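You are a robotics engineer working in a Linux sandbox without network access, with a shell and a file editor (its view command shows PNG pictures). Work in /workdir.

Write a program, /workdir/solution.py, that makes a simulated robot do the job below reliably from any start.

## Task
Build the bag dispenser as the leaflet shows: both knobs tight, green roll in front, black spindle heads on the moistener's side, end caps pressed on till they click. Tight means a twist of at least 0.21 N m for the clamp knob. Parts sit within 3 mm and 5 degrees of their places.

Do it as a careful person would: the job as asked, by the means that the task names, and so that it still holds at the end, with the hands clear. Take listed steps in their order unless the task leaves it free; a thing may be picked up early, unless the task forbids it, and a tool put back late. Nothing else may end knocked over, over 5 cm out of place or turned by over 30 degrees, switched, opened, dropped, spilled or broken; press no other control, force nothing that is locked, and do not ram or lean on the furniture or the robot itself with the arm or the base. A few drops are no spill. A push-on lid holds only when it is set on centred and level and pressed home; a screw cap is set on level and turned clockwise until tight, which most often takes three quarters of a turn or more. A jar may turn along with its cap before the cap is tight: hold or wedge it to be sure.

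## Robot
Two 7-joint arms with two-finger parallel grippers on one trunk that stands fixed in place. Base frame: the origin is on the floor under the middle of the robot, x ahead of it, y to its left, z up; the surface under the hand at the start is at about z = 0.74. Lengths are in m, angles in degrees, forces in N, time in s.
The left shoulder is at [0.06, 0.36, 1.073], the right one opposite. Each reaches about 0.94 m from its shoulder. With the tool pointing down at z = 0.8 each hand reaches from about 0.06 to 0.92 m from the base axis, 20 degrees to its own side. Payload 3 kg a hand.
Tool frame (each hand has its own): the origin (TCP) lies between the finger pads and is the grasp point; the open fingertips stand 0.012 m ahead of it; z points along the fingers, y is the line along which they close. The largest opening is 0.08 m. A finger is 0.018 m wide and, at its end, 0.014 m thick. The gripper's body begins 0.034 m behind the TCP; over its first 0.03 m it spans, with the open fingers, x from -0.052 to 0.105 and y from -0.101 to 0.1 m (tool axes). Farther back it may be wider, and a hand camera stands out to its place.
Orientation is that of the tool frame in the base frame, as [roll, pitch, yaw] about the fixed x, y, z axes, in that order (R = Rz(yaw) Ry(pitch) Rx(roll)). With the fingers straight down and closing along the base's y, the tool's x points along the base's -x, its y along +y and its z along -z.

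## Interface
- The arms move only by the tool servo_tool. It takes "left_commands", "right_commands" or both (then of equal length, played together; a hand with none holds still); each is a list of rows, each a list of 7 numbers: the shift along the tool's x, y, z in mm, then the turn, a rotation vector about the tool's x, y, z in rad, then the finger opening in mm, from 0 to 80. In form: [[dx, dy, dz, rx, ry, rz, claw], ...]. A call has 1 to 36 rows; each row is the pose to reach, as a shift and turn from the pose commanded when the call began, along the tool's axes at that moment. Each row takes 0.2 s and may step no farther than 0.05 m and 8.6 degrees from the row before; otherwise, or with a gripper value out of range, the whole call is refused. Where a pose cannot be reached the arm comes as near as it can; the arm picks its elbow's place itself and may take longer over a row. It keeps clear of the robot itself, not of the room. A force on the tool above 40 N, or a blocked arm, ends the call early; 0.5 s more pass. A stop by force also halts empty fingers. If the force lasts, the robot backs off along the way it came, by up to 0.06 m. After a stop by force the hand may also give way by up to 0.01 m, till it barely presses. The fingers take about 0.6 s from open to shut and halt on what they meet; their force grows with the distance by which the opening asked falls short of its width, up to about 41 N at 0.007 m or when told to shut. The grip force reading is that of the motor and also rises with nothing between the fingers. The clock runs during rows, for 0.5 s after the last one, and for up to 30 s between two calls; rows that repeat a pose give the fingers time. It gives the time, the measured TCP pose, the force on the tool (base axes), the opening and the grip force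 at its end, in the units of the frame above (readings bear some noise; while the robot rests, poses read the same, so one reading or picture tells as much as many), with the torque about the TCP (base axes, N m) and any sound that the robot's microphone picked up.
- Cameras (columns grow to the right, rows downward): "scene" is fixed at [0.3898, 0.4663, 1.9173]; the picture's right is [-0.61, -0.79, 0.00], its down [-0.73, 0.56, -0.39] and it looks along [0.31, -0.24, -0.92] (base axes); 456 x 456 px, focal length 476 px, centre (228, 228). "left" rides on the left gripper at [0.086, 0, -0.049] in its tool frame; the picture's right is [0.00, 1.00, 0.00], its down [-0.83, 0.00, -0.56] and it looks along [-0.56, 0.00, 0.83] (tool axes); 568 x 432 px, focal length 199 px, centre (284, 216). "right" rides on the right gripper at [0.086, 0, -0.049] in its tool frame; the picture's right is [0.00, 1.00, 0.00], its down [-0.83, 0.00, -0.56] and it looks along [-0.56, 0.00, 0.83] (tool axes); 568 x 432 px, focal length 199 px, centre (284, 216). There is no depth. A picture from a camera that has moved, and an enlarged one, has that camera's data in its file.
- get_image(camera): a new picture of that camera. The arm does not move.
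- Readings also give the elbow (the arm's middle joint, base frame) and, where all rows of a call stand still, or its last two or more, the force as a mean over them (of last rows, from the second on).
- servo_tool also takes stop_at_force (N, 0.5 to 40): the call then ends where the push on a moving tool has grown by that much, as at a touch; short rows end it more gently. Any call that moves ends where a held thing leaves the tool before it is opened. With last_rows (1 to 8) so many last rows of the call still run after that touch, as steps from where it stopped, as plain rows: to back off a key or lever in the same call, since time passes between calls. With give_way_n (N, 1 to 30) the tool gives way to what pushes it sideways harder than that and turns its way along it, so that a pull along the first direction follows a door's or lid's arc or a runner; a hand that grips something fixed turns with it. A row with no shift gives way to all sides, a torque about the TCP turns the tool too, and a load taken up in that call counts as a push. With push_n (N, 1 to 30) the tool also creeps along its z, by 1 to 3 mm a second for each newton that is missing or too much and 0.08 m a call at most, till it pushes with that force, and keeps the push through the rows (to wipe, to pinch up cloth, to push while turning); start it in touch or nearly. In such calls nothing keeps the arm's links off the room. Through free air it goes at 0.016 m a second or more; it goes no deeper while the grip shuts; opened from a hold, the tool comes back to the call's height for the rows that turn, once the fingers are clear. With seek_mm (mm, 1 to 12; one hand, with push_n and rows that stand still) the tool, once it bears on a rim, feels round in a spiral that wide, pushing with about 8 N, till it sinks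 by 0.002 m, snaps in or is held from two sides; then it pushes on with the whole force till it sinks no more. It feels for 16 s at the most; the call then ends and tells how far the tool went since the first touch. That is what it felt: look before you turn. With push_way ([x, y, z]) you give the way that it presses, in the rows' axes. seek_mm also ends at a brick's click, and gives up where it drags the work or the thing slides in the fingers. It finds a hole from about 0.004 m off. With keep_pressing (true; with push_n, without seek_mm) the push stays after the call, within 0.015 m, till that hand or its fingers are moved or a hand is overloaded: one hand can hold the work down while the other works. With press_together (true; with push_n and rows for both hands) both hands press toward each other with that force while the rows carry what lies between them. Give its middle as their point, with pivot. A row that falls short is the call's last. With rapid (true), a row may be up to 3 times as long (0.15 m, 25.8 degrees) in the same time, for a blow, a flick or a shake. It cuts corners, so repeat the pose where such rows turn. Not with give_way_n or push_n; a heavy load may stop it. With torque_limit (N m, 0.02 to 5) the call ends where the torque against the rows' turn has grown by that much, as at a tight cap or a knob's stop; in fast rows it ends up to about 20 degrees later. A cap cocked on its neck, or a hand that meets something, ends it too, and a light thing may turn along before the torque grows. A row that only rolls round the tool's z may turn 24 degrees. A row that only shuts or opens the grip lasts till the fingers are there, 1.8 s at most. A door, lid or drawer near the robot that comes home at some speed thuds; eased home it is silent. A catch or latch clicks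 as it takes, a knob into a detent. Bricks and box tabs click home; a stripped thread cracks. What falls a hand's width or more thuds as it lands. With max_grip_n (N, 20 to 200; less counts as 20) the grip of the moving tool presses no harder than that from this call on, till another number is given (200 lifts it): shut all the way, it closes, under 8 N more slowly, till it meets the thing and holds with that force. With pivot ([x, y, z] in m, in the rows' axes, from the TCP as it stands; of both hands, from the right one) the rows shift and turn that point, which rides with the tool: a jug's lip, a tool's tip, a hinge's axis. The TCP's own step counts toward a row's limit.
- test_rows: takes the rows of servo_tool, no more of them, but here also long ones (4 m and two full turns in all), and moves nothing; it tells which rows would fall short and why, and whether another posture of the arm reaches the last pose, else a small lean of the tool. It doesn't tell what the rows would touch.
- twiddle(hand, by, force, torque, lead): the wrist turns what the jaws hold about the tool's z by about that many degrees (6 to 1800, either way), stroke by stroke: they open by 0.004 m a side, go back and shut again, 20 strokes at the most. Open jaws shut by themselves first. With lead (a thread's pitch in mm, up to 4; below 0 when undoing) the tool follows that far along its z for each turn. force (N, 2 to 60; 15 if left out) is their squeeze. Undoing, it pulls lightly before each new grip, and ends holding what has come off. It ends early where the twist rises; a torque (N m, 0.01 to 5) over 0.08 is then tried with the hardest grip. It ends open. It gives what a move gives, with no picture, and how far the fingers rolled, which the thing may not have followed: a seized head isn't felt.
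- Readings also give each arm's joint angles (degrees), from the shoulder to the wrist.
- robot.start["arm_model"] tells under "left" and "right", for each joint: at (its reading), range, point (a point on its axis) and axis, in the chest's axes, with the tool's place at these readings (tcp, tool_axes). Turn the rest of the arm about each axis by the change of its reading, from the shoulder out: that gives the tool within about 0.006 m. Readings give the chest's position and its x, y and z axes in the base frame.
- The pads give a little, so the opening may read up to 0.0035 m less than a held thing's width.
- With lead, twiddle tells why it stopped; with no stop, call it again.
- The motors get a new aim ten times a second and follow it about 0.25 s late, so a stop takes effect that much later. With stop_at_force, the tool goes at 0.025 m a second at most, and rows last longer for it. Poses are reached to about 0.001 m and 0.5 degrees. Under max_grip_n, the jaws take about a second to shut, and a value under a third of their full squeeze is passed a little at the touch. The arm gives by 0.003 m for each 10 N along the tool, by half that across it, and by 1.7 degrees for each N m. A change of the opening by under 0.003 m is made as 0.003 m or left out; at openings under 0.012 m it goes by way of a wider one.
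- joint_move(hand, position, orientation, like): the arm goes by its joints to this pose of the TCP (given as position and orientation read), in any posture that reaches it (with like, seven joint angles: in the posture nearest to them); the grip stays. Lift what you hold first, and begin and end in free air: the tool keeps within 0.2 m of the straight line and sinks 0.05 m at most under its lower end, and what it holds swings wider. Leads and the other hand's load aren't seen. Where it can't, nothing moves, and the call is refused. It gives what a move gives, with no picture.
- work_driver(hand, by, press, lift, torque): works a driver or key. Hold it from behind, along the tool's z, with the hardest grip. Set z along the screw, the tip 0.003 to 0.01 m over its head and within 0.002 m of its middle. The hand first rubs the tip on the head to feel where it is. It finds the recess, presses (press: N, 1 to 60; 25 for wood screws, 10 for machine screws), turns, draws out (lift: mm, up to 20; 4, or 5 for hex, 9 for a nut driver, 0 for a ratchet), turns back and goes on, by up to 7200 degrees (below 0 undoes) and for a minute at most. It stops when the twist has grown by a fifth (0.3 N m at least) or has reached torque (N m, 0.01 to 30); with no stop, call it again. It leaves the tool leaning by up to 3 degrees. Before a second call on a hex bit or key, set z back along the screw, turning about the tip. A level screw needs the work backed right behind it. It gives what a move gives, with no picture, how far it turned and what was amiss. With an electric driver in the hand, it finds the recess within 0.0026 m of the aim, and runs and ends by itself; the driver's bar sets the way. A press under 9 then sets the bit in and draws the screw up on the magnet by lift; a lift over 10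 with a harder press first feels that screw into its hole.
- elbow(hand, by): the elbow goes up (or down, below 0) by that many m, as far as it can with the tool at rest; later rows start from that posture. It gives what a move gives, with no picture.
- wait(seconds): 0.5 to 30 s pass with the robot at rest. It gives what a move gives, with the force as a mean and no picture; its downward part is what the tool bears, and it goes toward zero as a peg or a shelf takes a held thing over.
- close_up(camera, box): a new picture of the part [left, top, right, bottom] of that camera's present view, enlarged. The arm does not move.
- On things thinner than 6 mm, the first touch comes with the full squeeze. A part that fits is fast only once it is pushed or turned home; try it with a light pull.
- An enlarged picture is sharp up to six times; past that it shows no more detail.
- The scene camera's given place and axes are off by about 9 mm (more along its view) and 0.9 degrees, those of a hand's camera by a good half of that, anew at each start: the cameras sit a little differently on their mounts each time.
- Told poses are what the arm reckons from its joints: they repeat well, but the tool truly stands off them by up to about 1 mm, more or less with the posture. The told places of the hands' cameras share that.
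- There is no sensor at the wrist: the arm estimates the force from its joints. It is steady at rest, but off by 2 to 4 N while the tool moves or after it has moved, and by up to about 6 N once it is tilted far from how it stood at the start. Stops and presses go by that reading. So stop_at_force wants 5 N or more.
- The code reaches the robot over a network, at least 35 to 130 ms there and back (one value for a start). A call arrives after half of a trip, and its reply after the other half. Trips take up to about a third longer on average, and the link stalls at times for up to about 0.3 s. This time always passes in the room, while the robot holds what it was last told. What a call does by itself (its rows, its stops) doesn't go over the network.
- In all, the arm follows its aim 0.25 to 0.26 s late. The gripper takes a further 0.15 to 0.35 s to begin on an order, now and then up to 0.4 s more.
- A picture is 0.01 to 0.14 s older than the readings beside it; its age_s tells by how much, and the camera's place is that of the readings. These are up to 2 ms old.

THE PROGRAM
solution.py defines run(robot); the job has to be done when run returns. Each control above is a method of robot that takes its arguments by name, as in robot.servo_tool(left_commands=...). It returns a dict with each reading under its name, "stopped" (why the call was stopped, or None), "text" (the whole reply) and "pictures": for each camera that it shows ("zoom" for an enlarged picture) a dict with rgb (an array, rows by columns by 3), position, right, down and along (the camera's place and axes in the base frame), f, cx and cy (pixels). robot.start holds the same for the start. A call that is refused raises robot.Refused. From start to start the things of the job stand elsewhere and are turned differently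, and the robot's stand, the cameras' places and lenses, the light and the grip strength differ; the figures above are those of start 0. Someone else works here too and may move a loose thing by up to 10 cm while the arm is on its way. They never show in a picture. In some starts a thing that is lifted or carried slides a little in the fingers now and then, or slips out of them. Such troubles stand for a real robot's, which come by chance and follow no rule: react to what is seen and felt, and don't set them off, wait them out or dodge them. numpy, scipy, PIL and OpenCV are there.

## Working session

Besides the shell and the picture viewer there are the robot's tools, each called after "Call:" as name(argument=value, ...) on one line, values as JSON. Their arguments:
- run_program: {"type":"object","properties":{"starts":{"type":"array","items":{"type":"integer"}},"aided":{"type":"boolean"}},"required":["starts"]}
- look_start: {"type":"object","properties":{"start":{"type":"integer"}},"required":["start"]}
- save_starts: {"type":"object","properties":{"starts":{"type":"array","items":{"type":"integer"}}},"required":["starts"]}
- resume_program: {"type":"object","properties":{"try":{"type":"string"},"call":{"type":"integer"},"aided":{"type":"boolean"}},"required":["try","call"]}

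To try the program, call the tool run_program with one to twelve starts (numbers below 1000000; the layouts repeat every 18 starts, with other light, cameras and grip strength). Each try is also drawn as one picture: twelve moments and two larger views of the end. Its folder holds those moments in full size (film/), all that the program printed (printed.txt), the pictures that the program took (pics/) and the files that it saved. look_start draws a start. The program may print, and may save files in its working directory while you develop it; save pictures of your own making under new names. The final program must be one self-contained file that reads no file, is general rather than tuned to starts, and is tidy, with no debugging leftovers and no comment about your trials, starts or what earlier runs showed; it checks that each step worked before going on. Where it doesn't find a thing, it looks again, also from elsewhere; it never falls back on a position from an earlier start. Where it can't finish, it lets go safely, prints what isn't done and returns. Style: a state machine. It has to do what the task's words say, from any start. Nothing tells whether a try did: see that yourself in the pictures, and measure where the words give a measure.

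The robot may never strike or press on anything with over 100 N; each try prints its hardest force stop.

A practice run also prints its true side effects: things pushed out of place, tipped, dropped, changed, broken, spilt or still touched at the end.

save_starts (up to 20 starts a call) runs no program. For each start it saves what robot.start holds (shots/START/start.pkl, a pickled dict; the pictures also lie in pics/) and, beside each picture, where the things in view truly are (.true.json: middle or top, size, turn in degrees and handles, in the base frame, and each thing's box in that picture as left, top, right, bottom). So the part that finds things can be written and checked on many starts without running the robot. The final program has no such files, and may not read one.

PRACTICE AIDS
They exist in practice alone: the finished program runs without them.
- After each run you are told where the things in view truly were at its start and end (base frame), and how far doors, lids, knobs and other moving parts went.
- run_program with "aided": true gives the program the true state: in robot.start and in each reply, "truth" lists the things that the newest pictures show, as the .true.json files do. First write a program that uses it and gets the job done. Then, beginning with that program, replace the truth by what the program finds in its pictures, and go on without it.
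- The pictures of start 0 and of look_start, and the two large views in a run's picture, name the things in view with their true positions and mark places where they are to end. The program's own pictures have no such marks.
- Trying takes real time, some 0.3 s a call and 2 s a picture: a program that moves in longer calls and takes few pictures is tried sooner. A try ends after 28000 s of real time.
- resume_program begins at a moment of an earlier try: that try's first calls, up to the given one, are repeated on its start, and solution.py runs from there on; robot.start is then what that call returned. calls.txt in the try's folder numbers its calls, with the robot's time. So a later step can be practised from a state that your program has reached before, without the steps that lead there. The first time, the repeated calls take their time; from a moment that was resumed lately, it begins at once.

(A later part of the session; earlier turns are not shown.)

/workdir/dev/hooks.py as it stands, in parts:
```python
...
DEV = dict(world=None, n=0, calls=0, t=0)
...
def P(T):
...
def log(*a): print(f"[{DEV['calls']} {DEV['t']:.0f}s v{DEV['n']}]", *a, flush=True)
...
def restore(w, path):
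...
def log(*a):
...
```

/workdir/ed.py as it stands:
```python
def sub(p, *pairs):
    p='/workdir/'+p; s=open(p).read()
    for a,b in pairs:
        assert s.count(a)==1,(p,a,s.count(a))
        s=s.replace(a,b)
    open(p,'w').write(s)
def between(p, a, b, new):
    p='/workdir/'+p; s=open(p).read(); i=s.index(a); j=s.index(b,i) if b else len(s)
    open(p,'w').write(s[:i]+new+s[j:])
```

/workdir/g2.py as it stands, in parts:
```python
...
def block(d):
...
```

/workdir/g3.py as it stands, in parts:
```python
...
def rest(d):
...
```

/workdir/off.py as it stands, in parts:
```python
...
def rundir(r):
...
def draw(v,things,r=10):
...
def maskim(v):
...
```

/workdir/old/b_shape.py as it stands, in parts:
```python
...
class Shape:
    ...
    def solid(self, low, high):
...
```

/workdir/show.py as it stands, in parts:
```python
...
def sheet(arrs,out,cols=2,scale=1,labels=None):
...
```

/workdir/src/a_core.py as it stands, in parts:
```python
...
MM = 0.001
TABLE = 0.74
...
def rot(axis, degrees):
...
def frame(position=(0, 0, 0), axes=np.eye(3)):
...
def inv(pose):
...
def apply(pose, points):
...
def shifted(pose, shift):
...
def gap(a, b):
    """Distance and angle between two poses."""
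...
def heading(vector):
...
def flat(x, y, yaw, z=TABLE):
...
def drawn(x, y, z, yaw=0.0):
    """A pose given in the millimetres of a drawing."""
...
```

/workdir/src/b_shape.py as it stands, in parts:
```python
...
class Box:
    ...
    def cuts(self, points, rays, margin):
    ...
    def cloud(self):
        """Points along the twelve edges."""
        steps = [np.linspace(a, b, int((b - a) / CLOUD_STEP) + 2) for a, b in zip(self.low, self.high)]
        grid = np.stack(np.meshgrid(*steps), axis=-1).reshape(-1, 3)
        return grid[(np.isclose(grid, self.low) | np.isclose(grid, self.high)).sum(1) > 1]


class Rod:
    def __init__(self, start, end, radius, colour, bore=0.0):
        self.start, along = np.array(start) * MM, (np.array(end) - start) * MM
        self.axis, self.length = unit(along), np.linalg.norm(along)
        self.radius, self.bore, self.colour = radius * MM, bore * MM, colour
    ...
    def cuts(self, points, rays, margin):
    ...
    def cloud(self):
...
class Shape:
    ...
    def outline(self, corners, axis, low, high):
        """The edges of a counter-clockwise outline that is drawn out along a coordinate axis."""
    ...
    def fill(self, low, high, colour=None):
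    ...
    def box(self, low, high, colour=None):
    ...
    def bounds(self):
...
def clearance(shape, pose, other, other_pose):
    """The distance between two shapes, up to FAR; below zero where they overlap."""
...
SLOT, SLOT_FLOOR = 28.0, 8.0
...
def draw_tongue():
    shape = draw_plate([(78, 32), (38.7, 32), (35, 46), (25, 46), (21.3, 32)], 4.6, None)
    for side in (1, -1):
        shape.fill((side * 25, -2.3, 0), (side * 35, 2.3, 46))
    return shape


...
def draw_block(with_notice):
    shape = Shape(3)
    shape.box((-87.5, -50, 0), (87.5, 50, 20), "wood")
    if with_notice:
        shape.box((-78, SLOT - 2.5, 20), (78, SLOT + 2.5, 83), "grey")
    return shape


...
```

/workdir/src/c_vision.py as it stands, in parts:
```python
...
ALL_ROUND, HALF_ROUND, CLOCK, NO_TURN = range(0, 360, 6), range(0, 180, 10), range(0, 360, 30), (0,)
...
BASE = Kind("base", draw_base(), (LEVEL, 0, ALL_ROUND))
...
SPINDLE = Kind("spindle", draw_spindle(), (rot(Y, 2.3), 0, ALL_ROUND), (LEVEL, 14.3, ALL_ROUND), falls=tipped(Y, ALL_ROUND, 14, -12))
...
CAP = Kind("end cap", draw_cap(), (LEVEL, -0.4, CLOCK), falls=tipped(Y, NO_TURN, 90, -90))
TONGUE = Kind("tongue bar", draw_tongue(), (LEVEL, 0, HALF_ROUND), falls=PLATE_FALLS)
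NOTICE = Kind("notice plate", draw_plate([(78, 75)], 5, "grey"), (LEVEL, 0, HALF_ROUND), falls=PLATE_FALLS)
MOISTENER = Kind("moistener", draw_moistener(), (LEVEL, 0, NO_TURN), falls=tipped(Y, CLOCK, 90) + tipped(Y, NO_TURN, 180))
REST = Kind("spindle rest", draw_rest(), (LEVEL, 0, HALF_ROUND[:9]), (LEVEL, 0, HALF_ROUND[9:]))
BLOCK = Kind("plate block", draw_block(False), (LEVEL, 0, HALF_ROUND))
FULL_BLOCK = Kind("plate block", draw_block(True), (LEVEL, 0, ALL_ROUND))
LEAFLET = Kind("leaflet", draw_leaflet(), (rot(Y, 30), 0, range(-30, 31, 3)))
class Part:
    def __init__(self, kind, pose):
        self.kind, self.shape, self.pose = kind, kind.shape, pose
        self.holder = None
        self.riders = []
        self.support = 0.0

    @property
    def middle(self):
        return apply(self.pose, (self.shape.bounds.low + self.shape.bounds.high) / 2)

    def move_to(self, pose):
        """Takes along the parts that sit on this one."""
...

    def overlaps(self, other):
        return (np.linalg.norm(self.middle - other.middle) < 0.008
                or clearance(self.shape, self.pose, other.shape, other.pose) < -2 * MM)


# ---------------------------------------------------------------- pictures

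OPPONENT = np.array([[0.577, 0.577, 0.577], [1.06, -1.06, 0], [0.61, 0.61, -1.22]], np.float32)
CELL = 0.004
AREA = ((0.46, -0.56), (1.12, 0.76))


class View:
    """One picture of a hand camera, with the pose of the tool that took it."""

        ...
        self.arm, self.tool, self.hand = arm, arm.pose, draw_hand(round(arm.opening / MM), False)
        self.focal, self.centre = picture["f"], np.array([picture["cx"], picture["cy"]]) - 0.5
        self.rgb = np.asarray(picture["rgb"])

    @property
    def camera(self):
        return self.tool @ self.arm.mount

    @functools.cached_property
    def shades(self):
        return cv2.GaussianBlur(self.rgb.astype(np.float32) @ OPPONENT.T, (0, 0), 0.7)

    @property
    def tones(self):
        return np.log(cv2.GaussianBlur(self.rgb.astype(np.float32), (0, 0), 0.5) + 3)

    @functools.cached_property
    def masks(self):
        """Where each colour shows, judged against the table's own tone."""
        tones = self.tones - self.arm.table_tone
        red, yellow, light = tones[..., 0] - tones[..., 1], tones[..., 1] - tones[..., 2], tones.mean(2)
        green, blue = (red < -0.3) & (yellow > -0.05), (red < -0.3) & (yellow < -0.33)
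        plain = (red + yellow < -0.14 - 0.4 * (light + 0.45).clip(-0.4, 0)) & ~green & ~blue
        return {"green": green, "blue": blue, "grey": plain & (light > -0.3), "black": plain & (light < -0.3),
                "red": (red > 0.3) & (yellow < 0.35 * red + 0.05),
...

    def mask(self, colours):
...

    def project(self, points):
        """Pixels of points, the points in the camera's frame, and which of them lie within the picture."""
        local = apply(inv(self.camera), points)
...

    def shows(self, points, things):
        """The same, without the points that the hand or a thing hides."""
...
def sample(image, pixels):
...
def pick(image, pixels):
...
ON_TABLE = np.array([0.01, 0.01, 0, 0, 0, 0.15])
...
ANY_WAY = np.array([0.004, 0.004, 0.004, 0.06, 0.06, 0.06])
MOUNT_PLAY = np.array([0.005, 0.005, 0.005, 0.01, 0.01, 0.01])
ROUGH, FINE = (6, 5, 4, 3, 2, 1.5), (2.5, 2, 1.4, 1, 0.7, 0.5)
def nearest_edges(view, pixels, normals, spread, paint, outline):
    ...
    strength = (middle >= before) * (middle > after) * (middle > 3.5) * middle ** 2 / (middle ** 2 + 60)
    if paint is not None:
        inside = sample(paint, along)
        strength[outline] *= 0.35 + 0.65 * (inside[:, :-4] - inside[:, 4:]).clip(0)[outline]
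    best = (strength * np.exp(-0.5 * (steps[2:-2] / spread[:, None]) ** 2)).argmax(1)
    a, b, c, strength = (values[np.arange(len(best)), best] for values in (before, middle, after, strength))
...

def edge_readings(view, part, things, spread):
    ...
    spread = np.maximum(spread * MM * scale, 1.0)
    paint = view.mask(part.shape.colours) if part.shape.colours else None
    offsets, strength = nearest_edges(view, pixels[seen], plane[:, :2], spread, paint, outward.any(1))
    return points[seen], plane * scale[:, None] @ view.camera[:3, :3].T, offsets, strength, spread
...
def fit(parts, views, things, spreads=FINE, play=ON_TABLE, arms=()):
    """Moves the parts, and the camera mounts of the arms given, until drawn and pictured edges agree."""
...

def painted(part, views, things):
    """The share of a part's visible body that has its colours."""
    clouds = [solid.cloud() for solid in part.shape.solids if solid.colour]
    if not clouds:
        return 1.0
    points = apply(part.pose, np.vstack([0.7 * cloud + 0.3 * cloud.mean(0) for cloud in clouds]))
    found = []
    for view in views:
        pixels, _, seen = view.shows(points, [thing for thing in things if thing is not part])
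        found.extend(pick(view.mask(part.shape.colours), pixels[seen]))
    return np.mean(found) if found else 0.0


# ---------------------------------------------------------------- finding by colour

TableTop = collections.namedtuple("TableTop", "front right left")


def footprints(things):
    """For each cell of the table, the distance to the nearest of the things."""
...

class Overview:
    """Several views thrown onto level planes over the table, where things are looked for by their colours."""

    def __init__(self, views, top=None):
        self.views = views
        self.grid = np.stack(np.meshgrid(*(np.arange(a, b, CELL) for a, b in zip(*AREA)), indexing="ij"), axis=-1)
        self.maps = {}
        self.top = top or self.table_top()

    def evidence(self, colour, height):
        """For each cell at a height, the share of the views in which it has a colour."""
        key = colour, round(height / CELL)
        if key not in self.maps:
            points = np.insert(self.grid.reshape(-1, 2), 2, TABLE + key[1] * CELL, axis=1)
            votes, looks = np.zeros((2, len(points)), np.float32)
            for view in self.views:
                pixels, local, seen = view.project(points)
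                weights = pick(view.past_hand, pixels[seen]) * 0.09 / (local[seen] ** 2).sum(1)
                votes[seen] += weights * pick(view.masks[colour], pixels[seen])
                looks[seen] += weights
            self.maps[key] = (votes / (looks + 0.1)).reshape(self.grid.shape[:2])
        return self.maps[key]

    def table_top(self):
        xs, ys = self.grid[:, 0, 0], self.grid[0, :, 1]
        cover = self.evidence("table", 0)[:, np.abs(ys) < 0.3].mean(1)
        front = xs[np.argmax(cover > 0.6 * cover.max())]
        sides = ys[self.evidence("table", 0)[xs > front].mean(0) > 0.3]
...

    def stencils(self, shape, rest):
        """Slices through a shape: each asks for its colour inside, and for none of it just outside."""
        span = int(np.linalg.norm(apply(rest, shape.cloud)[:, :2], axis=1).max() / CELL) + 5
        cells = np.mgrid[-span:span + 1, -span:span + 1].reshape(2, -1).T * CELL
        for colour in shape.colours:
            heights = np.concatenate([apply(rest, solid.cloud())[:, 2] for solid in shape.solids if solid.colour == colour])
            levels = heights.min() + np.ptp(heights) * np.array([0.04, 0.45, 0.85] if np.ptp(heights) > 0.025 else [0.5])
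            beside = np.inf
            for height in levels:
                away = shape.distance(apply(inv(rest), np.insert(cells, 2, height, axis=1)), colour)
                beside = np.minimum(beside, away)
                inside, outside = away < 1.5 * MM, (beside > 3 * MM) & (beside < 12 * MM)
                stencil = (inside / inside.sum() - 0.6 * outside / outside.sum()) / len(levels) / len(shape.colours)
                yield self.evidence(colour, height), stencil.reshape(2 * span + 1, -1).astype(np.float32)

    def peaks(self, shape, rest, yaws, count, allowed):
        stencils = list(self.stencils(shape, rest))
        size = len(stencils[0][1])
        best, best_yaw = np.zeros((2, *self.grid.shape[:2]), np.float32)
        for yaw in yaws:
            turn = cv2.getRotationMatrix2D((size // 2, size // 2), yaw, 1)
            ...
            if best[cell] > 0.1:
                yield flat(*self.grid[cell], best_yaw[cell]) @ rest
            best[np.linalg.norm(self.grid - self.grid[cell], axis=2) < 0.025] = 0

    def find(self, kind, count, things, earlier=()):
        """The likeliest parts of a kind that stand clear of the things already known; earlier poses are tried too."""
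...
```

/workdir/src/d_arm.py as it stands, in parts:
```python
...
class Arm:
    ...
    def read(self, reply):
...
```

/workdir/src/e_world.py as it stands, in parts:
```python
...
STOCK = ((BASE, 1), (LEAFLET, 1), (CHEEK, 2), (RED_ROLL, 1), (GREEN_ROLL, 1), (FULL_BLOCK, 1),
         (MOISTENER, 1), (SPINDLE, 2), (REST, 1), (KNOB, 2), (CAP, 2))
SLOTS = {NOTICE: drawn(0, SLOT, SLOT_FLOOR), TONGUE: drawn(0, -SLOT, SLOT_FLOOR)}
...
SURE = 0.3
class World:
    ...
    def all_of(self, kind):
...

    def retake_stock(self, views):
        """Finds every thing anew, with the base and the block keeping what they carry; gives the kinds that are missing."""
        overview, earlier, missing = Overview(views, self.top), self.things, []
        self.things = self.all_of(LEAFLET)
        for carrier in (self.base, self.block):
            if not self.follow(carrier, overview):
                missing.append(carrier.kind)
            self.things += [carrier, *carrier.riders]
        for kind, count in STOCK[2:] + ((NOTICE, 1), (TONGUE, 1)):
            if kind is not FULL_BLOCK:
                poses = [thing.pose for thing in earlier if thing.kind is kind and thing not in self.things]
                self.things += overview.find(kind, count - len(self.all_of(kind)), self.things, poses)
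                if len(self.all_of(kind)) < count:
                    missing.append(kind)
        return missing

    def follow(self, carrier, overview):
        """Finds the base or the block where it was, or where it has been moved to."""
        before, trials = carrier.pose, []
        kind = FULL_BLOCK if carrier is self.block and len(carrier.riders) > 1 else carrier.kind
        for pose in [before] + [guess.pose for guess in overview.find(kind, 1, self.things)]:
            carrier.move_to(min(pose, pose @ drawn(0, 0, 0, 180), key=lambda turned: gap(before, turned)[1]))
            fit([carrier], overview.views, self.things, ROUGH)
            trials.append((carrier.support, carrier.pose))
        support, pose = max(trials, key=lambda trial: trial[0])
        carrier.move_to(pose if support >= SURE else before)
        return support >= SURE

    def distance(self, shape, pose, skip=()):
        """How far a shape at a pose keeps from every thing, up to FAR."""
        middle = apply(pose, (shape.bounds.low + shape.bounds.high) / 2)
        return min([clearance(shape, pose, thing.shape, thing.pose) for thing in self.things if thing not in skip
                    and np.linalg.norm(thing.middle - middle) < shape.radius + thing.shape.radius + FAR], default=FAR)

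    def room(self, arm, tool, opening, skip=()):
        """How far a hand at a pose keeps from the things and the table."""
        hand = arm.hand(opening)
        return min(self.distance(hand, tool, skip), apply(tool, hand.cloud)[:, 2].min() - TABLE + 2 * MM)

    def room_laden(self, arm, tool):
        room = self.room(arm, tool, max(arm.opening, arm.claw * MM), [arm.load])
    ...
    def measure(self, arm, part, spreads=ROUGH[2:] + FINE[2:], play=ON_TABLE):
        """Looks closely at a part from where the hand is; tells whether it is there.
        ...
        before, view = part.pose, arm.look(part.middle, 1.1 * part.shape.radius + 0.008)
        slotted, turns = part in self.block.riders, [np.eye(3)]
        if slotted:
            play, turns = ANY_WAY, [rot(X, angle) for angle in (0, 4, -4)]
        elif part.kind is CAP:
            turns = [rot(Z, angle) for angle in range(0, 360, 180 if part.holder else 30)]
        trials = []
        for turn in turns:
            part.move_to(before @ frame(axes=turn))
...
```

View /workdir/tmp/a.png

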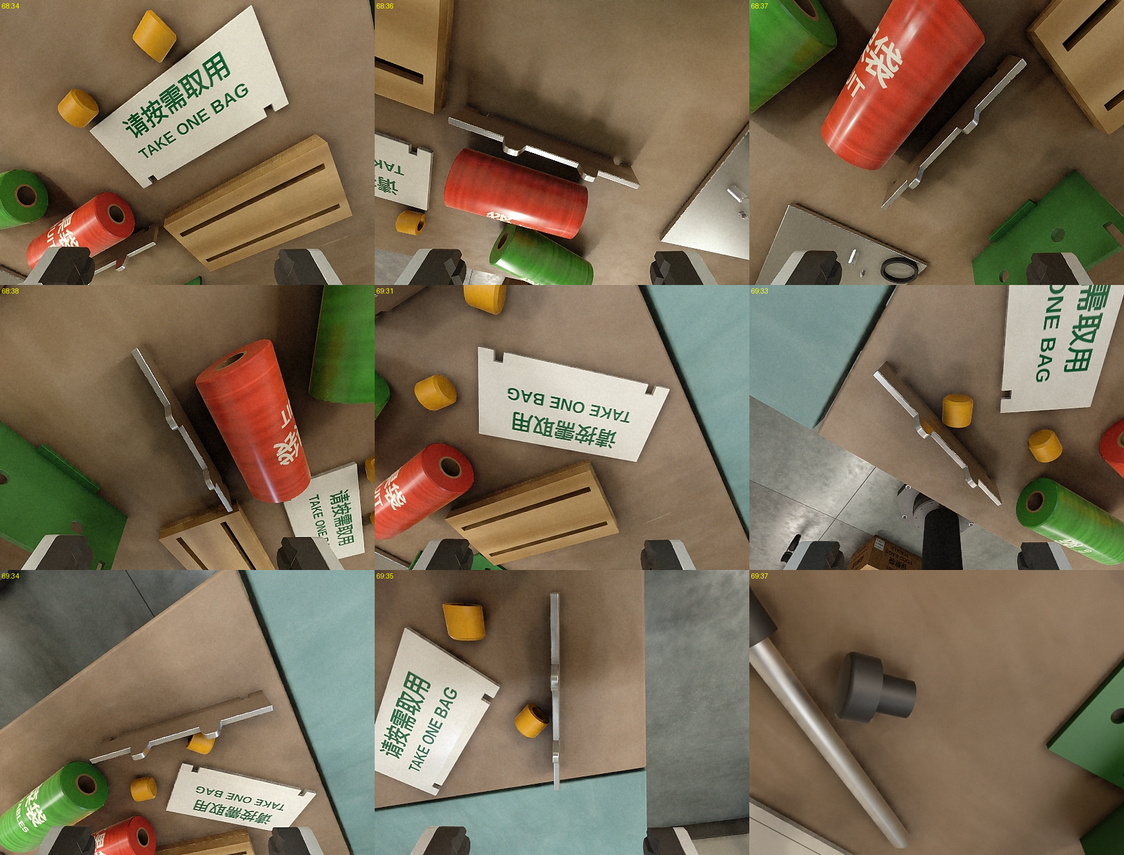

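```bash
cd /workdir && python3 - <<'E'
from ed import *
sub('src/b_shape.py',("""    shape.box((-87.5, -50, 0), (87.5, 50, 20), "wood")
""","""    shape.outline([(-87.5, -50), (87.5, -50), (87.5, 50), (-87.5, 50)], 2, 0, 20)
    shape.fill((-87.5, -50, 0), (87.5, 50, SLOT_FLOOR), "wood")
    for low, high in ((-50, -SLOT - 3.5), (3.5 - SLOT, SLOT - 3.5), (SLOT + 3.5, 50)):
        shape.fill((-87.5, low, 0), (87.5, high, 20), "wood")
"""))
sub('src/c_vision.py',
("""        self.support = 0.0

""","""        self.support = 0.0
        self.doubted = False

"""),
("""    def overlaps(self, other):
        return (np.linalg.norm(self.middle - other.middle) < 0.008
                or clearance(self.shape, self.pose, other.shape, other.pose) < -2 * MM)
""","""    def overlaps(self, other):
        return (np.linalg.norm(self.middle - other.middle) < 0.008
                or clearance(self.shape, self.pose, other.shape, other.pose) < -2 * MM)

    def turned(self, axes):
        \"\"\"The pose with other axes and the same middle.\"\"\"
        return frame(self.middle - axes @ self.shape.middle, axes)

    def lying(self, rest, turn=0.0):
        \"\"\"The pose in a rest on the table that is most like the present one, or turned from that.\"\"\"
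        change = self.pose[:3, :3] @ rest[:3, :3].T
        pose = self.turned(rot(Z, heading(change[:2, 0] + (change[1, 1], -change[0, 1])) + turn) @ rest[:3, :3])
        return shifted(pose, (TABLE + rest[2, 3] - pose[2, 3]) * Z)
"""),
("return apply(self.pose, (self.shape.bounds.low + self.shape.bounds.high) / 2)","return apply(self.pose, self.shape.middle)"),
("MOUNT_PLAY =","TUMBLED = np.array([0.01, 0.01, 0.008, 0.15, 0.15, 0.15])\nMOUNT_PLAY ="),
("""def painted(part""","""def fit_best(part, poses, views, things, spreads, play):
    \"\"\"Fits a part from each of some poses, and leaves it where the pictures support it best.\"\"\"
    trials = []
    for pose in poses:
        part.move_to(pose)
        fit([part], views, things, spreads, play)
        trials.append((part.support, part.pose))
    part.support, pose = max(trials, key=lambda trial: trial[0])
    part.move_to(pose)
    if len(trials) > 1: log('   trials', part.kind.name, np.array([t[0] for t in trials]))  # DEV


def painted(part"""))
between('src/c_vision.py','    def stencils(self','    def peaks(','''    def stencils(self, shape, rest):
        """Slices through a shape: each asks for its colour inside, and for none of it just outside.

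        Bright steel has no colour of its own, and looks grey only on top.
        """
        span = int(np.linalg.norm(apply(rest, shape.cloud)[:, :2], axis=1).max() / CELL) + 5
        cells = np.mgrid[-span:span + 1, -span:span + 1].reshape(2, -1).T * CELL
        colours = shape.colours or [None]
        for colour in colours:
            heights = np.concatenate([apply(rest, solid.cloud())[:, 2] for solid in shape.solids if solid.colour == colour])
            levels = [0.68] if not colour else [0.04, 0.45, 0.85] if np.ptp(heights) > 0.025 else [0.5]
            beside = np.inf
            for height in heights.min() + np.ptp(heights) * np.array(levels):
                away = shape.distance(apply(inv(rest), np.insert(cells, 2, height, axis=1)), colour)
                beside = np.minimum(beside, away)
                inside, outside = away < 1.5 * MM, (beside > 3 * MM) & (beside < 12 * MM)
                stencil = (inside / inside.sum() - 0.6 * outside / outside.sum()) / len(levels) / len(colours)
                yield self.evidence(colour or "grey", height), stencil.reshape(2 * span + 1, -1).astype(np.float32)

''')
between('src/c_vision.py','    def find(self, kind',None,'''    def find(self, kind, count, things, hints=(), lift=None):
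        """The likeliest parts of a kind that stand clear of the things already known.

        With a lift, they may have fallen in any way, onto something of about that height. Hints are poses to try too.
        """
        x, y = self.grid.transpose(2, 0, 1)
        inset = 0.2 if kind is LEAFLET else 0.0
        allowed = (x > self.top.front + 1.5 * inset) & (y > self.top.right + inset) & (y < self.top.left - inset)
        if not lift:
            allowed &= footprints([thing for thing in things if thing.kind not in (BASE, REST)])[:len(x)] > 0
        rests = kind.rests if lift is None else [(shifted(rest, lift * Z), yaws) for rest, yaws in kind.rests + kind.falls]
        peaks = [peak for rest, yaws in rests for peak in self.peaks(kind.shape, rest, yaws, count + 2, allowed)]
        poses = [pose for _, pose in sorted(peaks, key=lambda peak: -peak[0])[:4 * count + 6]]
        guesses = [Part(kind, pose) for pose in (*poses, *hints)]
        for guess in guesses:
            fit([guess], self.views, things, ROUGH, ON_TABLE if lift is None else TUMBLED)
        found = []
        for guess in sorted(guesses, key=lambda part: -part.support):
            if guess.support > 0.15 and not any(guess.overlaps(thing) for thing in things + found):
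                found.append(guess)
        return found[:count]
''')
sub('src/c_vision.py',("yield flat(*self.grid[cell], best_yaw[cell]) @ rest","yield best[cell], flat(*self.grid[cell], best_yaw[cell]) @ rest"))
sub('src/b_shape.py',("""    @functools.cached_property
    def radius(self):""","""    @functools.cached_property
    def middle(self):
        return (self.bounds.low + self.bounds.high) / 2

    @functools.cached_property
    def radius(self):"""))
between('src/e_world.py','    def retake_stock(','    def distance(self','''    def retake_stock(self, views):
        """Looks whether the things are still where they were, and searches for the others; gives the kinds not found."""
        overview, carriers = Overview(views, self.top), (self.base, self.block)
        for carrier in carriers:
            carrier.riders = [rider for rider in carrier.riders if not rider.doubted]
        carried = [thing for carrier in carriers for thing in (carrier, *carrier.riders)]
        others = [thing for thing in self.things if thing not in carried and thing.kind is not LEAFLET]
        self.things = self.all_of(LEAFLET) + carried
        missing = [carrier.kind for carrier in carriers if not self.follow(carrier, overview)]
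        for thing in others:
            before = thing.pose
            fit([thing], views, self.things + [other for other in others if not other.doubted])
            if not thing.doubted and thing.support >= SURE and gap(before, thing.pose)[0] < 0.005:
                self.things.append(thing)
        for kind, count in (*STOCK[2:], (NOTICE, 1), (TONGUE, 1)):
            if kind is not FULL_BLOCK and not self.search(overview, kind, count, [thing.pose for thing in others if thing.kind is kind]):
                missing.append(kind)
        return missing

    def follow(self, carrier, overview):
        """Finds the base or the block where it was, or where it has been moved to."""
        before, others = carrier.pose, [thing for thing in self.things if thing is not carrier and thing not in carrier.riders]
        kind = FULL_BLOCK if carrier is self.block and len(carrier.riders) > 1 else carrier.kind
        poses = [min(guess.pose, guess.pose @ drawn(0, 0, 0, 180), key=lambda pose: gap(before, pose)[1])
                 for guess in overview.find(kind, 1, others)]
        fit_best(carrier, [before] + poses, overview.views, others, ROUGH, ON_TABLE)
        if carrier.support < SURE:
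            carrier.move_to(before)
        return carrier.support >= SURE

    def search(self, overview, kind, count, hints):
        """Makes up the number of a kind, from the table upward; tells whether all are found."""
        hints = hints + [self.block.pose @ SLOTS[kind]] if kind in SLOTS else hints
        for lift in (0.0, 0.02, 0.05, 0.09):
            short = count - len(self.all_of(kind))
            for guess in overview.find(kind, short + 1, self.things, hints, lift) if short else ():
                if len(self.all_of(kind)) < count and self.examine(guess):
                    self.things.append(guess)
            hints = []
        return len(self.all_of(kind)) == count

    def examine(self, part):
        """Finds out from close by how a part lies; tells whether it is there."""
        views, ways, pose = self.look_round(part), part.kind.rests + part.kind.falls, part.pose
        if part.shape.radius < 0.04:
            poses = [part.turned(rot(Z, yaw) @ rest[:3, :3]) for rest, yaws in ways for yaw in yaws]
        else:
            poses = [part.turned(pose[:3, :3] @ rot(X, angle)) for angle in ((0, 8, -8, 180) if part.kind in SLOTS else (0,))]
        fit_best(part, poses, views, self.things, ROUGH + FINE[3:], TUMBLED)
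        spots = [part.lying(rest) for rest, _ in ways] + ([self.block.pose @ SLOTS[part.kind]] if part.kind in SLOTS else [])
        log('   examine', part.kind.name, round(part.support, 2), P(part.pose))  # DEV
        distance, angle, spot = min(((*gap(part.pose, spot), spot) for spot in spots), key=lambda near: near[0] + near[1] * MM / 2)
        if distance < 2.5 * MM and angle < 7:
            part.pose = spot
            if spot is spots[-1] and part.kind in SLOTS:
                self.block.riders.append(part)
        return part.support >= SURE and not any(part.overlaps(thing) for thing in self.things)

''')
between('src/e_world.py',"        trials = []\n        for turn in turns:",None,'''        fit_best(part, [part.turned(turn @ before[:3, :3]) for turn in turns], [view], self.things, spreads, play)
        if slotted:
            part.pose = flat(*part.pose[:2, 3], heading(part.pose[:3, 0]), before[2, 3])
        if part.support < SURE:
            part.move_to(before)
        return part.support >= SURE
''')
sub('src/e_world.py',("[rot(X, angle) for angle in (0, 4, -4)]","[rot(before[:3, 0], angle) for angle in (0, 4, -4)]"),
("[rot(Z, angle) for angle in range(0, 360, 180 if part.holder else 30)]","[rot(before[:3, 2] if part.holder else Z, angle) for angle in range(0, 360, 180 if part.holder else 30)]"),
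("middle = apply(pose, (shape.bounds.low + shape.bounds.high) / 2)","middle = apply(pose, shape.middle)"))
E
cat > t11.py <<'E'
# offline: retake_stock after drops; examine uses the logged close views nearest to the guess
from off import *
import off, time, re
for run in sys.argv[1:]:
    L=open(rundir(run)+'/log.txt').read(); t0=int(re.search(r'v(\d+)\] TOUR',L).group(1)); n=len(glob.glob(rundir(run)+'/v/*'))
    w,vs=views(run,range(t0,n)); snaps=sorted(glob.glob(rundir(run)+'/s/*'),key=lambda s:int(os.path.basename(s)[:-4]))
    restore(w,snaps[0]); tour,close=vs[:8],vs[8:]
    def look_round(part):
        good=[v for v in close if v.project(part.middle[None])[2][0] and np.linalg.norm(v.camera[:3,3]-part.middle)<.3]
        good.sort(key=lambda v:-v.focal/np.linalg.norm(v.camera[:3,3]-part.middle)); print('      guess',part.kind.name,round(part.support,2),P(part.pose),[v.id for v in good[:3]]); return good[:3] or tour
    w.look_round=look_round
    for k in (NOTICE,TONGUE):
        if 'dropped '+k.name in L: w.all_of(k)[0].doubted=True
    old=list(w.things); t=time.time(); miss=w.retake_stock(tour)
    print(run,'missing',[k.name for k in miss],round(time.time()-t))
    for x in w.things:
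        if x not in old: print('  new',x.kind.name,np.round(x.middle,3),P(x.pose)[-22:],round(x.support,2))
E
python3 t11.py 43.68 43.69 2>&1 | grep -v trials | sed 's/  */ /g' | cut -c1-120
```

```text
 guess cheek 0.74 [ 848. -239.1 739.7] [ 0.1 -0. 84.2] [55, 56, 54]
[18 0s v0] examine cheek 0.65 [ 847.6 -239.5 740.2] [ 0. 0.2 84. ]
 guess cheek 0.74 [909.2 284.6 739.9] [ 0.2 -0.1 9.5] [38, 37]
[18 0s v0] examine cheek 0.81 [909.3 284.2 739.9] [-0.1 -0.4 9.3]
 guess moistener 0.63 [ 817.4 -334.2 770. ] [179.3 -5.7 180. ] [49, 48, 50]
[18 0s v0] examine moistener 0.58 [ 817. -334.3 768.9] [179.9 0.6 180. ]
 guess spindle 0.55 [ 721.3 -265.3 752. ] [ -0.1 2.2 123.6] [39, 51, 52]
[18 0s v0] examine spindle 0.57 [ 721.5 -265.2 752.3] [ -0.1 2.2 123.2]
 guess knob 0.8 [630.2 -46.7 739.6] [ 1.3 -0.9 0.2] [42, 44, 43]
[18 0s v0] examine knob 0.61 [629.8 -47.5 740.3] [-0.1 -0.1 -0. ]
 guess knob 0.73 [ 682.2 -132. 739.7] [-1.2 -2.6 0. ] [44, 41, 40]
[18 0s v0] examine knob 0.49 [ 681.7 -131.7 740.5] [-0.2 -0.6 0. ]
 guess end cap 0.5 [631.3 421.8 751.9] [ 112.5 -86.6 -112.4] [45, 46, 47]
[18 0s v0] examine end cap 0.83 [631.4 422.5 750.7] [ -0. 0.2 -87. ]
 guess end cap 0.4 [630.6 502.3 751.8] [37.7 86.7 37.8] [34, 35, 33]
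[18 0s v0] examine end cap 0.7 [630.6 503. 750.5] [ 0.3 0.1 -74.4]
 guess notice plate 0.81 [725.9 485.3 742.8] [ 90.2 0.2 -91.8] [34, 35, 33]
[18 0s v0] examine notice plate 0.75 [725.9 485.2 742. ] [ 90.2 0.1 -91.9]
 guess tongue bar 0.73 [773.1 306.9 740. ] [-1.1 -0. 89.4] [37, 36, 38]
[18 0s v0] examine tongue bar 0.78 [772.6 306.6 739.7] [ 0.2 0.1 89.5]
43.68 missing [] 48
 new cheek [ 0.85 -0.21 0.78] 740. ] [ 0. 0. 84.] 0.65
 new cheek [0.94 0.29 0.78] 2 740. ] [0. 0. 9.3] 0.81
 new moistener [ 0.82 -0.33 0.75] 9] [179.9 0.6 180. ] 0.58
 new spindle [ 0.69 -0.21 0.75] 7] [ -0. 2.3 123.2] 0.57
 new knob [ 0.63 -0.05 0.76] 5 740. ] [ 0. 0. -0.] 0.61
 new knob [ 0.68 -0.13 0.76] 1.7 740. ] [0. 0. 0.] 0.49
 new end cap [0.63 0.42 0.75] 51.5] [ 0. 0. -87.] 0.83
 new end cap [0.63 0.5 0.75] 5] [ 0. 0. -74.4] 0.7
 new notice plate [0.69 0.49 0.74] 5] [ 90. 0. -91.9] 0.75
 new tongue bar [0.77 0.31 0.76] 40. ] [ 0. 0. 89.5] 0.78
 guess cheek 0.78 [680.8 -97.1 740.4] [ -0.2 0.3 -62.5] [46, 45, 47]
[18 0s v0] examine cheek 0.74 [680.3 -97.6 739.6] [ -0.1 -0. -62.6]
 guess moistener 0.58 [ 793.3 -361.9 769.7] [-179.8 -4.7 180. ] [40, 41, 39]
[18 0s v0] examine moistener 0.49 [ 792.5 -362.8 768.2] [178.7 0.1 180. ]
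 guess spindle 0.41 [ 824.4 -266.7 751.3] [ 0.1 1.5 79.5] [37, 36, 42]
[18 0s v0] examine spindle 0.64 [ 824.5 -267.7 751.3] [ 0. 2.1 79.3]
 guess knob 0.66 [ 787.5 -209. 748.6] [ -0.2 72.7 -57.2] [38, 37, 36]
[18 0s v0] examine knob 0.47 [ 787.1 -209.3 748.1] [ 23.9 71.1 -31.6]
 guess end cap 0.52 [649. 499.8 751.5] [119. 81.5 119. ] [33, 31, 35]
[18 0s v0] examine end cap 0.68 [649.9 499.7 751.5] [ 0.1 1.1 -144.4]
 guess notice plate 0.78 [725.8 520.1 742.2] [89.8 -0.2 42.5] [33, 31, 30]
[18 0s v0] examine notice plate 0.67 [725.5 520. 742. ] [90.1 -0.1 42.6]
 guess tongue bar 0.48 [809.6 388.9 747.6] [ 6.3 0.7 -102.5] [32, 30, 31]
[18 0s v0] examine tongue bar 0.51 [807.9 389.6 789.9] [-178.6 -0.2 -102.5]
 guess tongue bar 0.45 [547.1 80. 740.8] [18.2 1.1 90.4] []
[18 0s v0] examine tongue bar 0.43 [547. 78.2 740.5] [18.3 0.7 90.3]
43.69 missing [] 48
 new cheek [ 0.69 -0.12 0.78] ] [ 0. 0. -62.6] 0.74
 new moistener [ 0.79 -0.36 0.75] 2] [178.7 0.1 180. ] 0.49
 new spindle [ 0.84 -0.21 0.75] 51.7] [ 0. 2.3 79.3] 0.64
 new knob [ 0.8 -0.22 0.75] 1] [ 23.9 71.1 -31.6] 0.47
 new end cap [0.65 0.5 0.75] [ 0. 0. -144.4] 0.68
 new notice plate [0.75 0.49 0.74] 42.5] [90. 0. 42.6] 0.67
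 new tongue bar [0.55 0.08 0.76] 40.5] [18.3 0.7 90.3] 0.43
```

```bash
cd /workdir && python3 - <<'E'
from ed import *
between('src/c_vision.py','def painted(part','# ---------------------------------------------------------------- finding by colour','''def painted(part, views, things):
    """The share of a part's visible body that has the right colour. Bright steel mirrors the table, except on top."""
    shape, others, found = part.shape, [thing for thing in things if thing is not part], []
    for solid, view in itertools.product(shape.solids, views):
        if solid.colour:
            points = solid.top(part.pose[2, :3]) if solid.colour == "steel" else solid.cloud()
            points = 0.7 * points + 0.3 * points.mean(0)
            pixels, _, seen = view.shows(apply(part.pose, points), others)
            rays = apply(inv(part.pose), view.camera[:3, 3]) - points
            for cover in shape.solids:
                if cover is not solid and (cover.colour != solid.colour or cover.colour == "steel"):
                    seen &= ~cover.cuts(points, rays, -0.2 * MM)
            alike = {"grey", "black"} <= set(shape.colours)
            found.extend(pick(view.masks["steel" if alike else solid.colour], pixels[seen]))
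    return np.mean(found) if found else 0.0


''')
sub('src/b_shape.py',("""        return grid[(np.isclose(grid, self.low) | np.isclose(grid, self.high)).sum(1) > 1]
""","""        return grid[(np.isclose(grid, self.low) | np.isclose(grid, self.high)).sum(1) > 1]

    def top(self, up):
        \"\"\"Points round the face that looks most nearly up.\"\"\"
        axis, points = np.abs(up).argmax(), self.cloud()
        return points[np.isclose(points[:, axis], (self.high if up[axis] > 0 else self.low)[axis])]
"""),
("4.6, None)","4.6, \"steel\")"),("(side * 35, 2.3, 46))","(side * 35, 2.3, 46), \"steel\")"))
sub('src/c_vision.py',('''"black": plain & (light < -0.3),''','''"black": plain & (light < -0.3), "steel": plain,'''),
("    paint = view.mask(part.shape.colours) if part.shape.colours else None\n","    paint = None if \"steel\" in part.shape.colours else view.mask(part.shape.colours)\n"),
("""just outside.

        Bright steel has no colour of its own, and looks grey only on top.
        \"\"\"
""","just outside.\"\"\"\n"),
("""        colours = shape.colours or [None]
        for colour in colours:""","        for colour in shape.colours:"),
("[0.68] if not colour else","[0.68] if colour == \"steel\" else"),("len(levels) / len(colours)","len(levels) / len(shape.colours)"),('colour or "grey"','colour'),
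("""        inset = 0.2 if kind is LEAFLET else 0.0
        allowed = (x > self.top.front + 1.5 * inset) & (y > self.top.right + inset) & (y < self.top.left - inset)
""","""        inset = 0.2 if kind is LEAFLET else 0.005
        allowed = (x > self.top.front + 1.5 * inset) & (y > self.top.right + inset) & (y < self.top.left - inset)
"""))
E
cat > t12.py <<'E'
# offline: replay every logged close view of a full run and compare supports of the painted() term
from off import *
res=collections.defaultdict(list)
for run in sys.argv[1:]:
    n=len(glob.glob(rundir(run)+'/v/*'))
    for i in range(8,n):
        w,(v,)=views(run,[i])
        for t in w.things:
            if t.kind in (MOISTENER,TONGUE,BASE,SPINDLE,NOTICE) and np.linalg.norm(v.camera[:3,3]-t.middle)<.2 and v.shows(t.middle[None],[])[2][0]:
                res[t.kind.name].append((round(painted(t,[v],w.things),2),run,i))
for k,r in res.items(): r.sort(); print(k,len(r),'median',r[len(r)//2][0],[(float(a),b,c) for a,b,c in r[:5]])
E
python3 t12.py 41.47 41.48 41.49; python3 t11.py 43.69 2>&1 | grep -v trials | sed 's/  */ /g' | cut -c1-120 | grep "tongue\|moist\|missing"
```

```text
moistener 18 median 0.9 [(0.7, '41.48', 173), (0.71, '41.48', 175), (0.74, '41.48', 176), (0.75, '41.48', 172), (0.75, '41.49', 198)]
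base 95 median 1.0 [(0.59, '41.48', 96), (0.65, '41.48', 94), (0.66, '41.47', 93), (0.66, '41.49', 119), (0.69, '41.48', 107)]
spindle 168 median 0.0 [(0.0, '41.47', 103), (0.0, '41.47', 104), (0.0, '41.47', 105), (0.0, '41.47', 106), (0.0, '41.47', 119)]
notice plate 26 median 0.84 [(0.01, '41.47', 215), (0.05, '41.47', 150), (0.05, '41.47', 202), (0.06, '41.47', 163), (0.07, '41.47', 176)]
tongue bar 25 median 0.83 [(0.0, '41.48', 161), (0.0, '41.49', 184), (0.05, '41.48', 153), (0.1, '41.48', 154), (0.2, '41.49', 177)]
 guess moistener 0.55 [ 792.6 -362.1 739.8] [ 0.6 -1.3 0. ] [40, 41, 39]
[18 0s v0] examine moistener 0.42 [ 792.6 -361.9 740.6] [ 2. -0.3 0. ]
 guess tongue bar 0.47 [553.2 8.8 759.3] [18.1 -1. 89.7] [46]
[18 0s v0] examine tongue bar 0.33 [559. 17.2 761. ] [20.7 -6. 86.5]
43.69 missing [] 61
 new moistener [ 0.79 -0.36 0.76] 2.5 740. ] [0. 0. 0.] 0.42
 new tongue bar [0.57 0.01 0.78] 61. ] [20.7 -6. 86.5] 0.33
```

```bash
cd /workdir && cat > tmp/t.py <<'E'
import sys; sys.path.insert(0,'/workdir')
from off import *
for run,ids in (('41.48',(153,154,161,162,171,172,173,174)),('41.49',(177,184,185,194,195,196,197))):
    for i in ids:
        w,(v,)=views(run,[i]); t=w.all_of(TONGUE)[0]
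        fit([t],[v],w.things,ROUGH[2:]+FINE[2:],ANY_WAY); print(run,i,bool(t.holder),round(t.support,2),round(painted(t,[v],w.things),2),end='; ')
w,vs=views('43.69',range(22,30)); restore(w,sorted(glob.glob(rundir('43.69')+'/s/*'),key=lambda s:int(os.path.basename(s)[:-4]))[0])
print(w.top); o=Overview(vs,w.top)
im=np.hstack([o.evidence('steel',h)[::-1,::-1] for h in (.031,)]); cv2.imwrite('tmp/a.png',cv2.resize((im*255).astype(np.uint8),None,fx=3,fy=3,interpolation=0))
E
python3 tmp/t.py
```

```text
41.48 153 False 0.02 0.05; 41.48 154 False 0.02 0.05; 41.48 161 False 0.06 0.08; 41.48 162 True 0.79 1.0; 41.48 171 False 0.0 0.0; 41.48 172 False 0.0 0.0; 41.48 173 False 0.0 0.0; 41.48 174 False 0.0 0.0; 41.49 177 False 0.03 0.07; 41.49 184 False 0.01 0.02; 41.49 185 True 0.87 0.97; 41.49 194 False 0.0 0.0; 41.49 195 False 0.0 0.0; 41.49 196 False 0.0 0.0; 41.49 197 False 0.0 0.0; TableTop(front=np.float64(0.552), right=np.float64(-0.56), left=np.float64(0.580000000000001))
```

View /workdir/tmp/a.png

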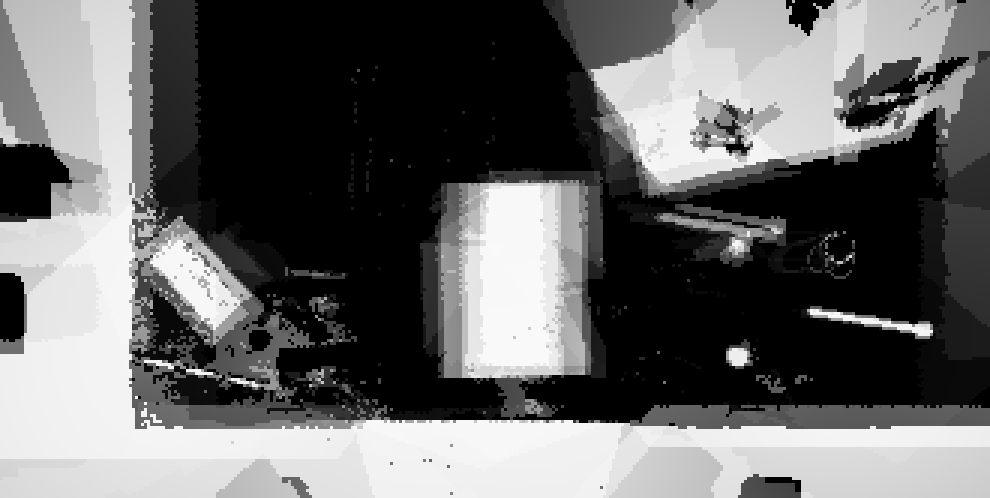

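```bash
cd /workdir && cat > tmp/t.py <<'E'
import sys; sys.path.insert(0,'/workdir')
from off import *
ims=[]
for run,i in (('41.48',161),('41.49',184)):
    w,(v,)=views(run,[i]); ims+=[draw(v,w.all_of(TONGUE),6),maskim(v)]
sheet(ims,'tmp/a.png',2,.7,[0,1,2,3])
E
python3 tmp/t.py
```

```text
(no output)
```

View /workdir/tmp/a.png

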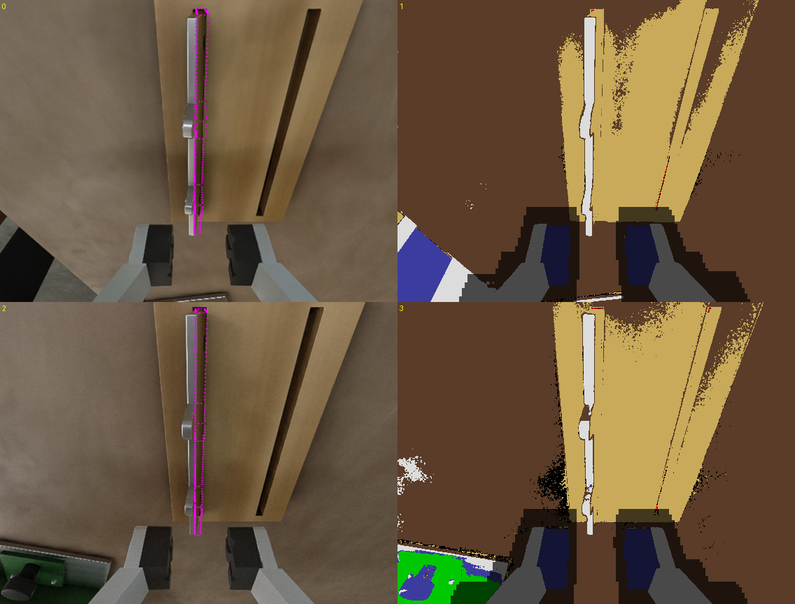

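```bash
cd /workdir && python3 - <<'E'
from ed import *
between('src/e_world.py',"        slotted, turns = part in","        if slotted:\n            part.pose = flat",'''        slotted, poses = part in self.block.riders, [before]
        if slotted:
            play, poses = ANY_WAY, [before @ frame(axes=rot(X, angle)) for angle in (0, 5, -5, 10, -10)]
        elif part.kind is CAP:
            axis, angles = (before[:3, 2], (0, 180)) if part.holder else (Z, CLOCK)
            poses = [part.turned(rot(axis, angle) @ before[:3, :3]) for angle in angles]
        fit_best(part, poses, [view], self.things, spreads, play)
''')
sub('src/c_vision.py',("    paint = None if \"steel\" in part.shape.colours else view.mask(part.shape.colours)\n","    paint = view.mask(part.shape.colours)\n"),
("""    if paint is not None:
        inside = sample(paint, along)
        strength[outline] *= 0.35 + 0.65 * (inside[:, :-4] - inside[:, 4:]).clip(0)[outline]
""","""    inside = sample(paint, along)
    strength[outline] *= 0.35 + 0.65 * (inside[:, :-4] - inside[:, 4:]).clip(0)[outline]
"""),
("""    def project(self, points):""","""    def covered_by(self, things):
        \"\"\"The pixels in which some things appear.\"\"\"
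        covered = np.zeros(self.rgb.shape[:2], np.uint8)
        for thing in things:
            for solid in thing.shape.solids:
                pixels, local, _ = self.project(apply(thing.pose, solid.cloud()))
                pixels = pixels[local[:, 2] != 1].clip(-5000, 5000).astype(np.int32)
                if len(pixels):
                    cv2.fillConvexPoly(covered, cv2.convexHull(pixels), 1)
        return cv2.dilate(covered, np.ones((5, 5), np.uint8)) > 0

    def project(self, points):"""))
between('src/c_vision.py','class Overview:','    def table_top(','''class Overview:
    """Several views thrown onto level planes over the table, where things are looked for by their colours.

    What shows of the known things, and of the floor in front of the table, does not count.
    """

    def __init__(self, views, top=None, known=()):
        self.views, self.known = views, known
        self.grid = np.stack(np.meshgrid(*(np.arange(a, b, CELL) for a, b in zip(*AREA)), indexing="ij"), axis=-1)
        self.evidence, self.fresh = functools.cache(self.evidence), functools.cache(self.fresh)
        self.top = top or self.table_top()

    def fresh(self, view, colour):
        return view.masks[colour] & ~view.covered_by([thing for thing in self.known if view.mask(thing.shape.colours)[view.masks[colour]].any()])

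    def evidence(self, colour, level):
        """For each cell at a level, the share of the views in which it has a colour."""
        points = np.insert(self.grid.reshape(-1, 2), 2, TABLE + level * CELL, axis=1)
        votes, looks = np.zeros((2, len(points)), np.float32)
        for view in self.views:
            pixels, local, seen = view.project(points)
            weights = pick(view.past_hand, pixels[seen]) * 0.09 / (local[seen] ** 2).sum(1)
            votes[seen] += weights * pick(self.fresh(view, colour), pixels[seen])
            looks[seen] += weights
        return (votes / (looks + 0.1)).reshape(self.grid.shape[:2])

''')
sub('src/c_vision.py',("yield self.evidence(colour, height),","yield self.evidence(colour, round(height / CELL)),"),
("""    What shows of the known things, and of the floor in front of the table, does not count.
""","""    Where a known thing shows in a colour of its own, that does not count.
"""),
("""        return view.masks[colour] & ~view.covered_by([thing for thing in self.known if view.mask(thing.shape.colours)[view.masks[colour]].any()])
""","""        colours = PLAIN if colour in PLAIN else {colour}
        return view.masks[colour] & ~view.covered_by([thing for thing in self.known if colours & set(thing.shape.colours)])
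"""),
("""            alike = {"grey", "black"} <= set(shape.colours)
""","""            alike = len(PLAIN & set(shape.colours)) > 1
"""),
("CELL = 0.004\n","PLAIN = {\"grey\", \"black\", \"steel\"}\nCELL = 0.004\n"),
("""            if guess.support > 0.15 and not any(guess.overlaps(thing) for thing in things + found):
""","""            if guess.support > 0.15 and self.bears(guess, things) and not any(guess.overlaps(thing) for thing in things + found):
"""),
("""    def find(self, kind,""","""    def bears(self, part, things):
        \"\"\"Whether a part is over the table and rests on something.\"\"\"
        height = apply(part.pose, part.shape.cloud)[:, 2].min() - TABLE
        return (part.middle[0] > self.top.front and self.top.right < part.middle[1] < self.top.left and height > -0.004
                and min([height] + [clearance(part.shape, part.pose, thing.shape, thing.pose) for thing in things]) < 0.004)

    def find(self, kind,"""))
sub('src/e_world.py',("not self.search(overview, kind,","not self.search(views, kind,"),("def search(self, overview, kind","def search(self, views, kind"),
("""        for lift in (0.0, 0.02, 0.05, 0.09):""","""        overview = Overview(views, self.top, list(self.things))
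        for lift in (0.0, 0.02, 0.05, 0.09):"""))
E
sed -i 's/^def draw_leaflet.*/&/' src/b_shape.py
python3 t11.py 43.69 43.68 43.59 2>&1 | grep -v "trials" | sed 's/  */ /g' | cut -c1-120 | grep "guess tongue\|new\|missing"; cat > tmp/t.py <<'E'
import sys; sys.path.insert(0,'/workdir')
from off import *
for run,ids in (('41.48',(161,162)),('41.49',(184,185)),('41.47',(150,))):
    for i in ids:
        w,(v,)=views(run,[i]); t=w.all_of(TONGUE if i!=150 else NOTICE)[0]; w.block=w.all_of(BLOCK)[0]; w.block.riders=[t]*(not t.holder)
        v.arm.look=lambda *a:v; w.measure(v.arm,t)
E
python3 tmp/t.py
```

```text
 guess tongue bar 0.48 [547. 128.9 740.4] [18. 0.8 90.3] []
43.69 missing [] 47
 new cheek [ 0.69 -0.12 0.78] ] [ 0. 0. -62.6] 0.74
 new moistener [ 0.79 -0.36 0.76] 2.5 740. ] [0. 0. 0.] 0.42
 new spindle [ 0.84 -0.21 0.75] 51.7] [ 0. 2.3 79.3] 0.64
 new knob [ 0.8 -0.22 0.75] 1] [ 23.9 71.1 -31.6] 0.47
 new end cap [0.65 0.5 0.75] [ 0. 0. -144.4] 0.68
 new notice plate [0.75 0.49 0.74] 42.5] [90. 0. 42.6] 0.67
 new tongue bar [0.55 0.13 0.75] [-161.9 2.2 90.8] 0.41
 guess tongue bar 0.55 [769.8 306.9 740.4] [ 3.9 0.1 89.2] [37, 36, 38]
43.68 missing [] 53
 new cheek [ 0.85 -0.21 0.78] 740. ] [ 0. 0. 84.] 0.65
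 new cheek [0.94 0.29 0.78] 2 740. ] [0. 0. 9.3] 0.81
 new moistener [ 0.82 -0.33 0.76] 4.3 740. ] [0. 0. 0.] 0.46
 new spindle [ 0.69 -0.21 0.75] 7] [ -0. 2.3 123.2] 0.57
 new knob [ 0.63 -0.05 0.76] 5 740. ] [ 0. 0. -0.] 0.61
 new knob [ 0.68 -0.13 0.76] 1.7 740. ] [0. 0. 0.] 0.49
 new end cap [0.63 0.42 0.75] 51.5] [ 0. 0. -87.] 0.83
 new end cap [0.63 0.5 0.75] 5] [ 0. 0. -74.4] 0.7
 new notice plate [0.69 0.49 0.74] 5] [ 90. 0. -91.9] 0.75
 new tongue bar [0.77 0.31 0.76] 40. ] [ 0. 0. 89.5] 0.71
43.59 missing [] 37
 new cheek [ 0.82 -0.28 0.78] ] [ 0. 0. -94.5] 0.84
 new moistener [ 0.74 -0.3 0.76] 740. ] [0. 0. 0.1] 0.48
 new spindle [0.75 0.13 0.75] 51.7] [ 0. 2.3 89.9] 0.41
 new knob [ 0.69 -0.23 0.76] 740. ] [ 0. 0. -0.] 0.5
 new knob [ 0.62 -0.25 0.76] 740. ] [ 0. 0. -0.] 0.47
 new end cap [0.76 0.33 0.75] 51.5] [ 0. 0. 97.5] 0.53
[0 0s v0]    trials tongue bar [0.01 0.72 0.   0.74 0.  ]
[0 0s v0]    measure left tongue bar  0.74 [1.2  0.04 0.  ] [ 0.  0. -0.]
[0 0s v0]    measure left tongue bar held 0.76 [ 2.06 -0.03  0.61] [-0.33  0.11 -0.14]
[0 0s v0]    trials tongue bar [0.   0.52 0.   0.59 0.  ]
[0 0s v0]    measure left tongue bar  0.59 [-0.03  1.55  0.  ] [0.   0.   0.12]
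[0 0s v0]    measure left tongue bar held 0.87 [ 1.51 -0.01  0.4 ] [ 0.12  0.17 -0.15]
[0 0s v0]    trials notice plate [0.01 0.17 0.01 0.22 0.  ]
[0 0s v0]    measure left notice plate  0.22 [0. 0. 0.] [0. 0. 0.]
```

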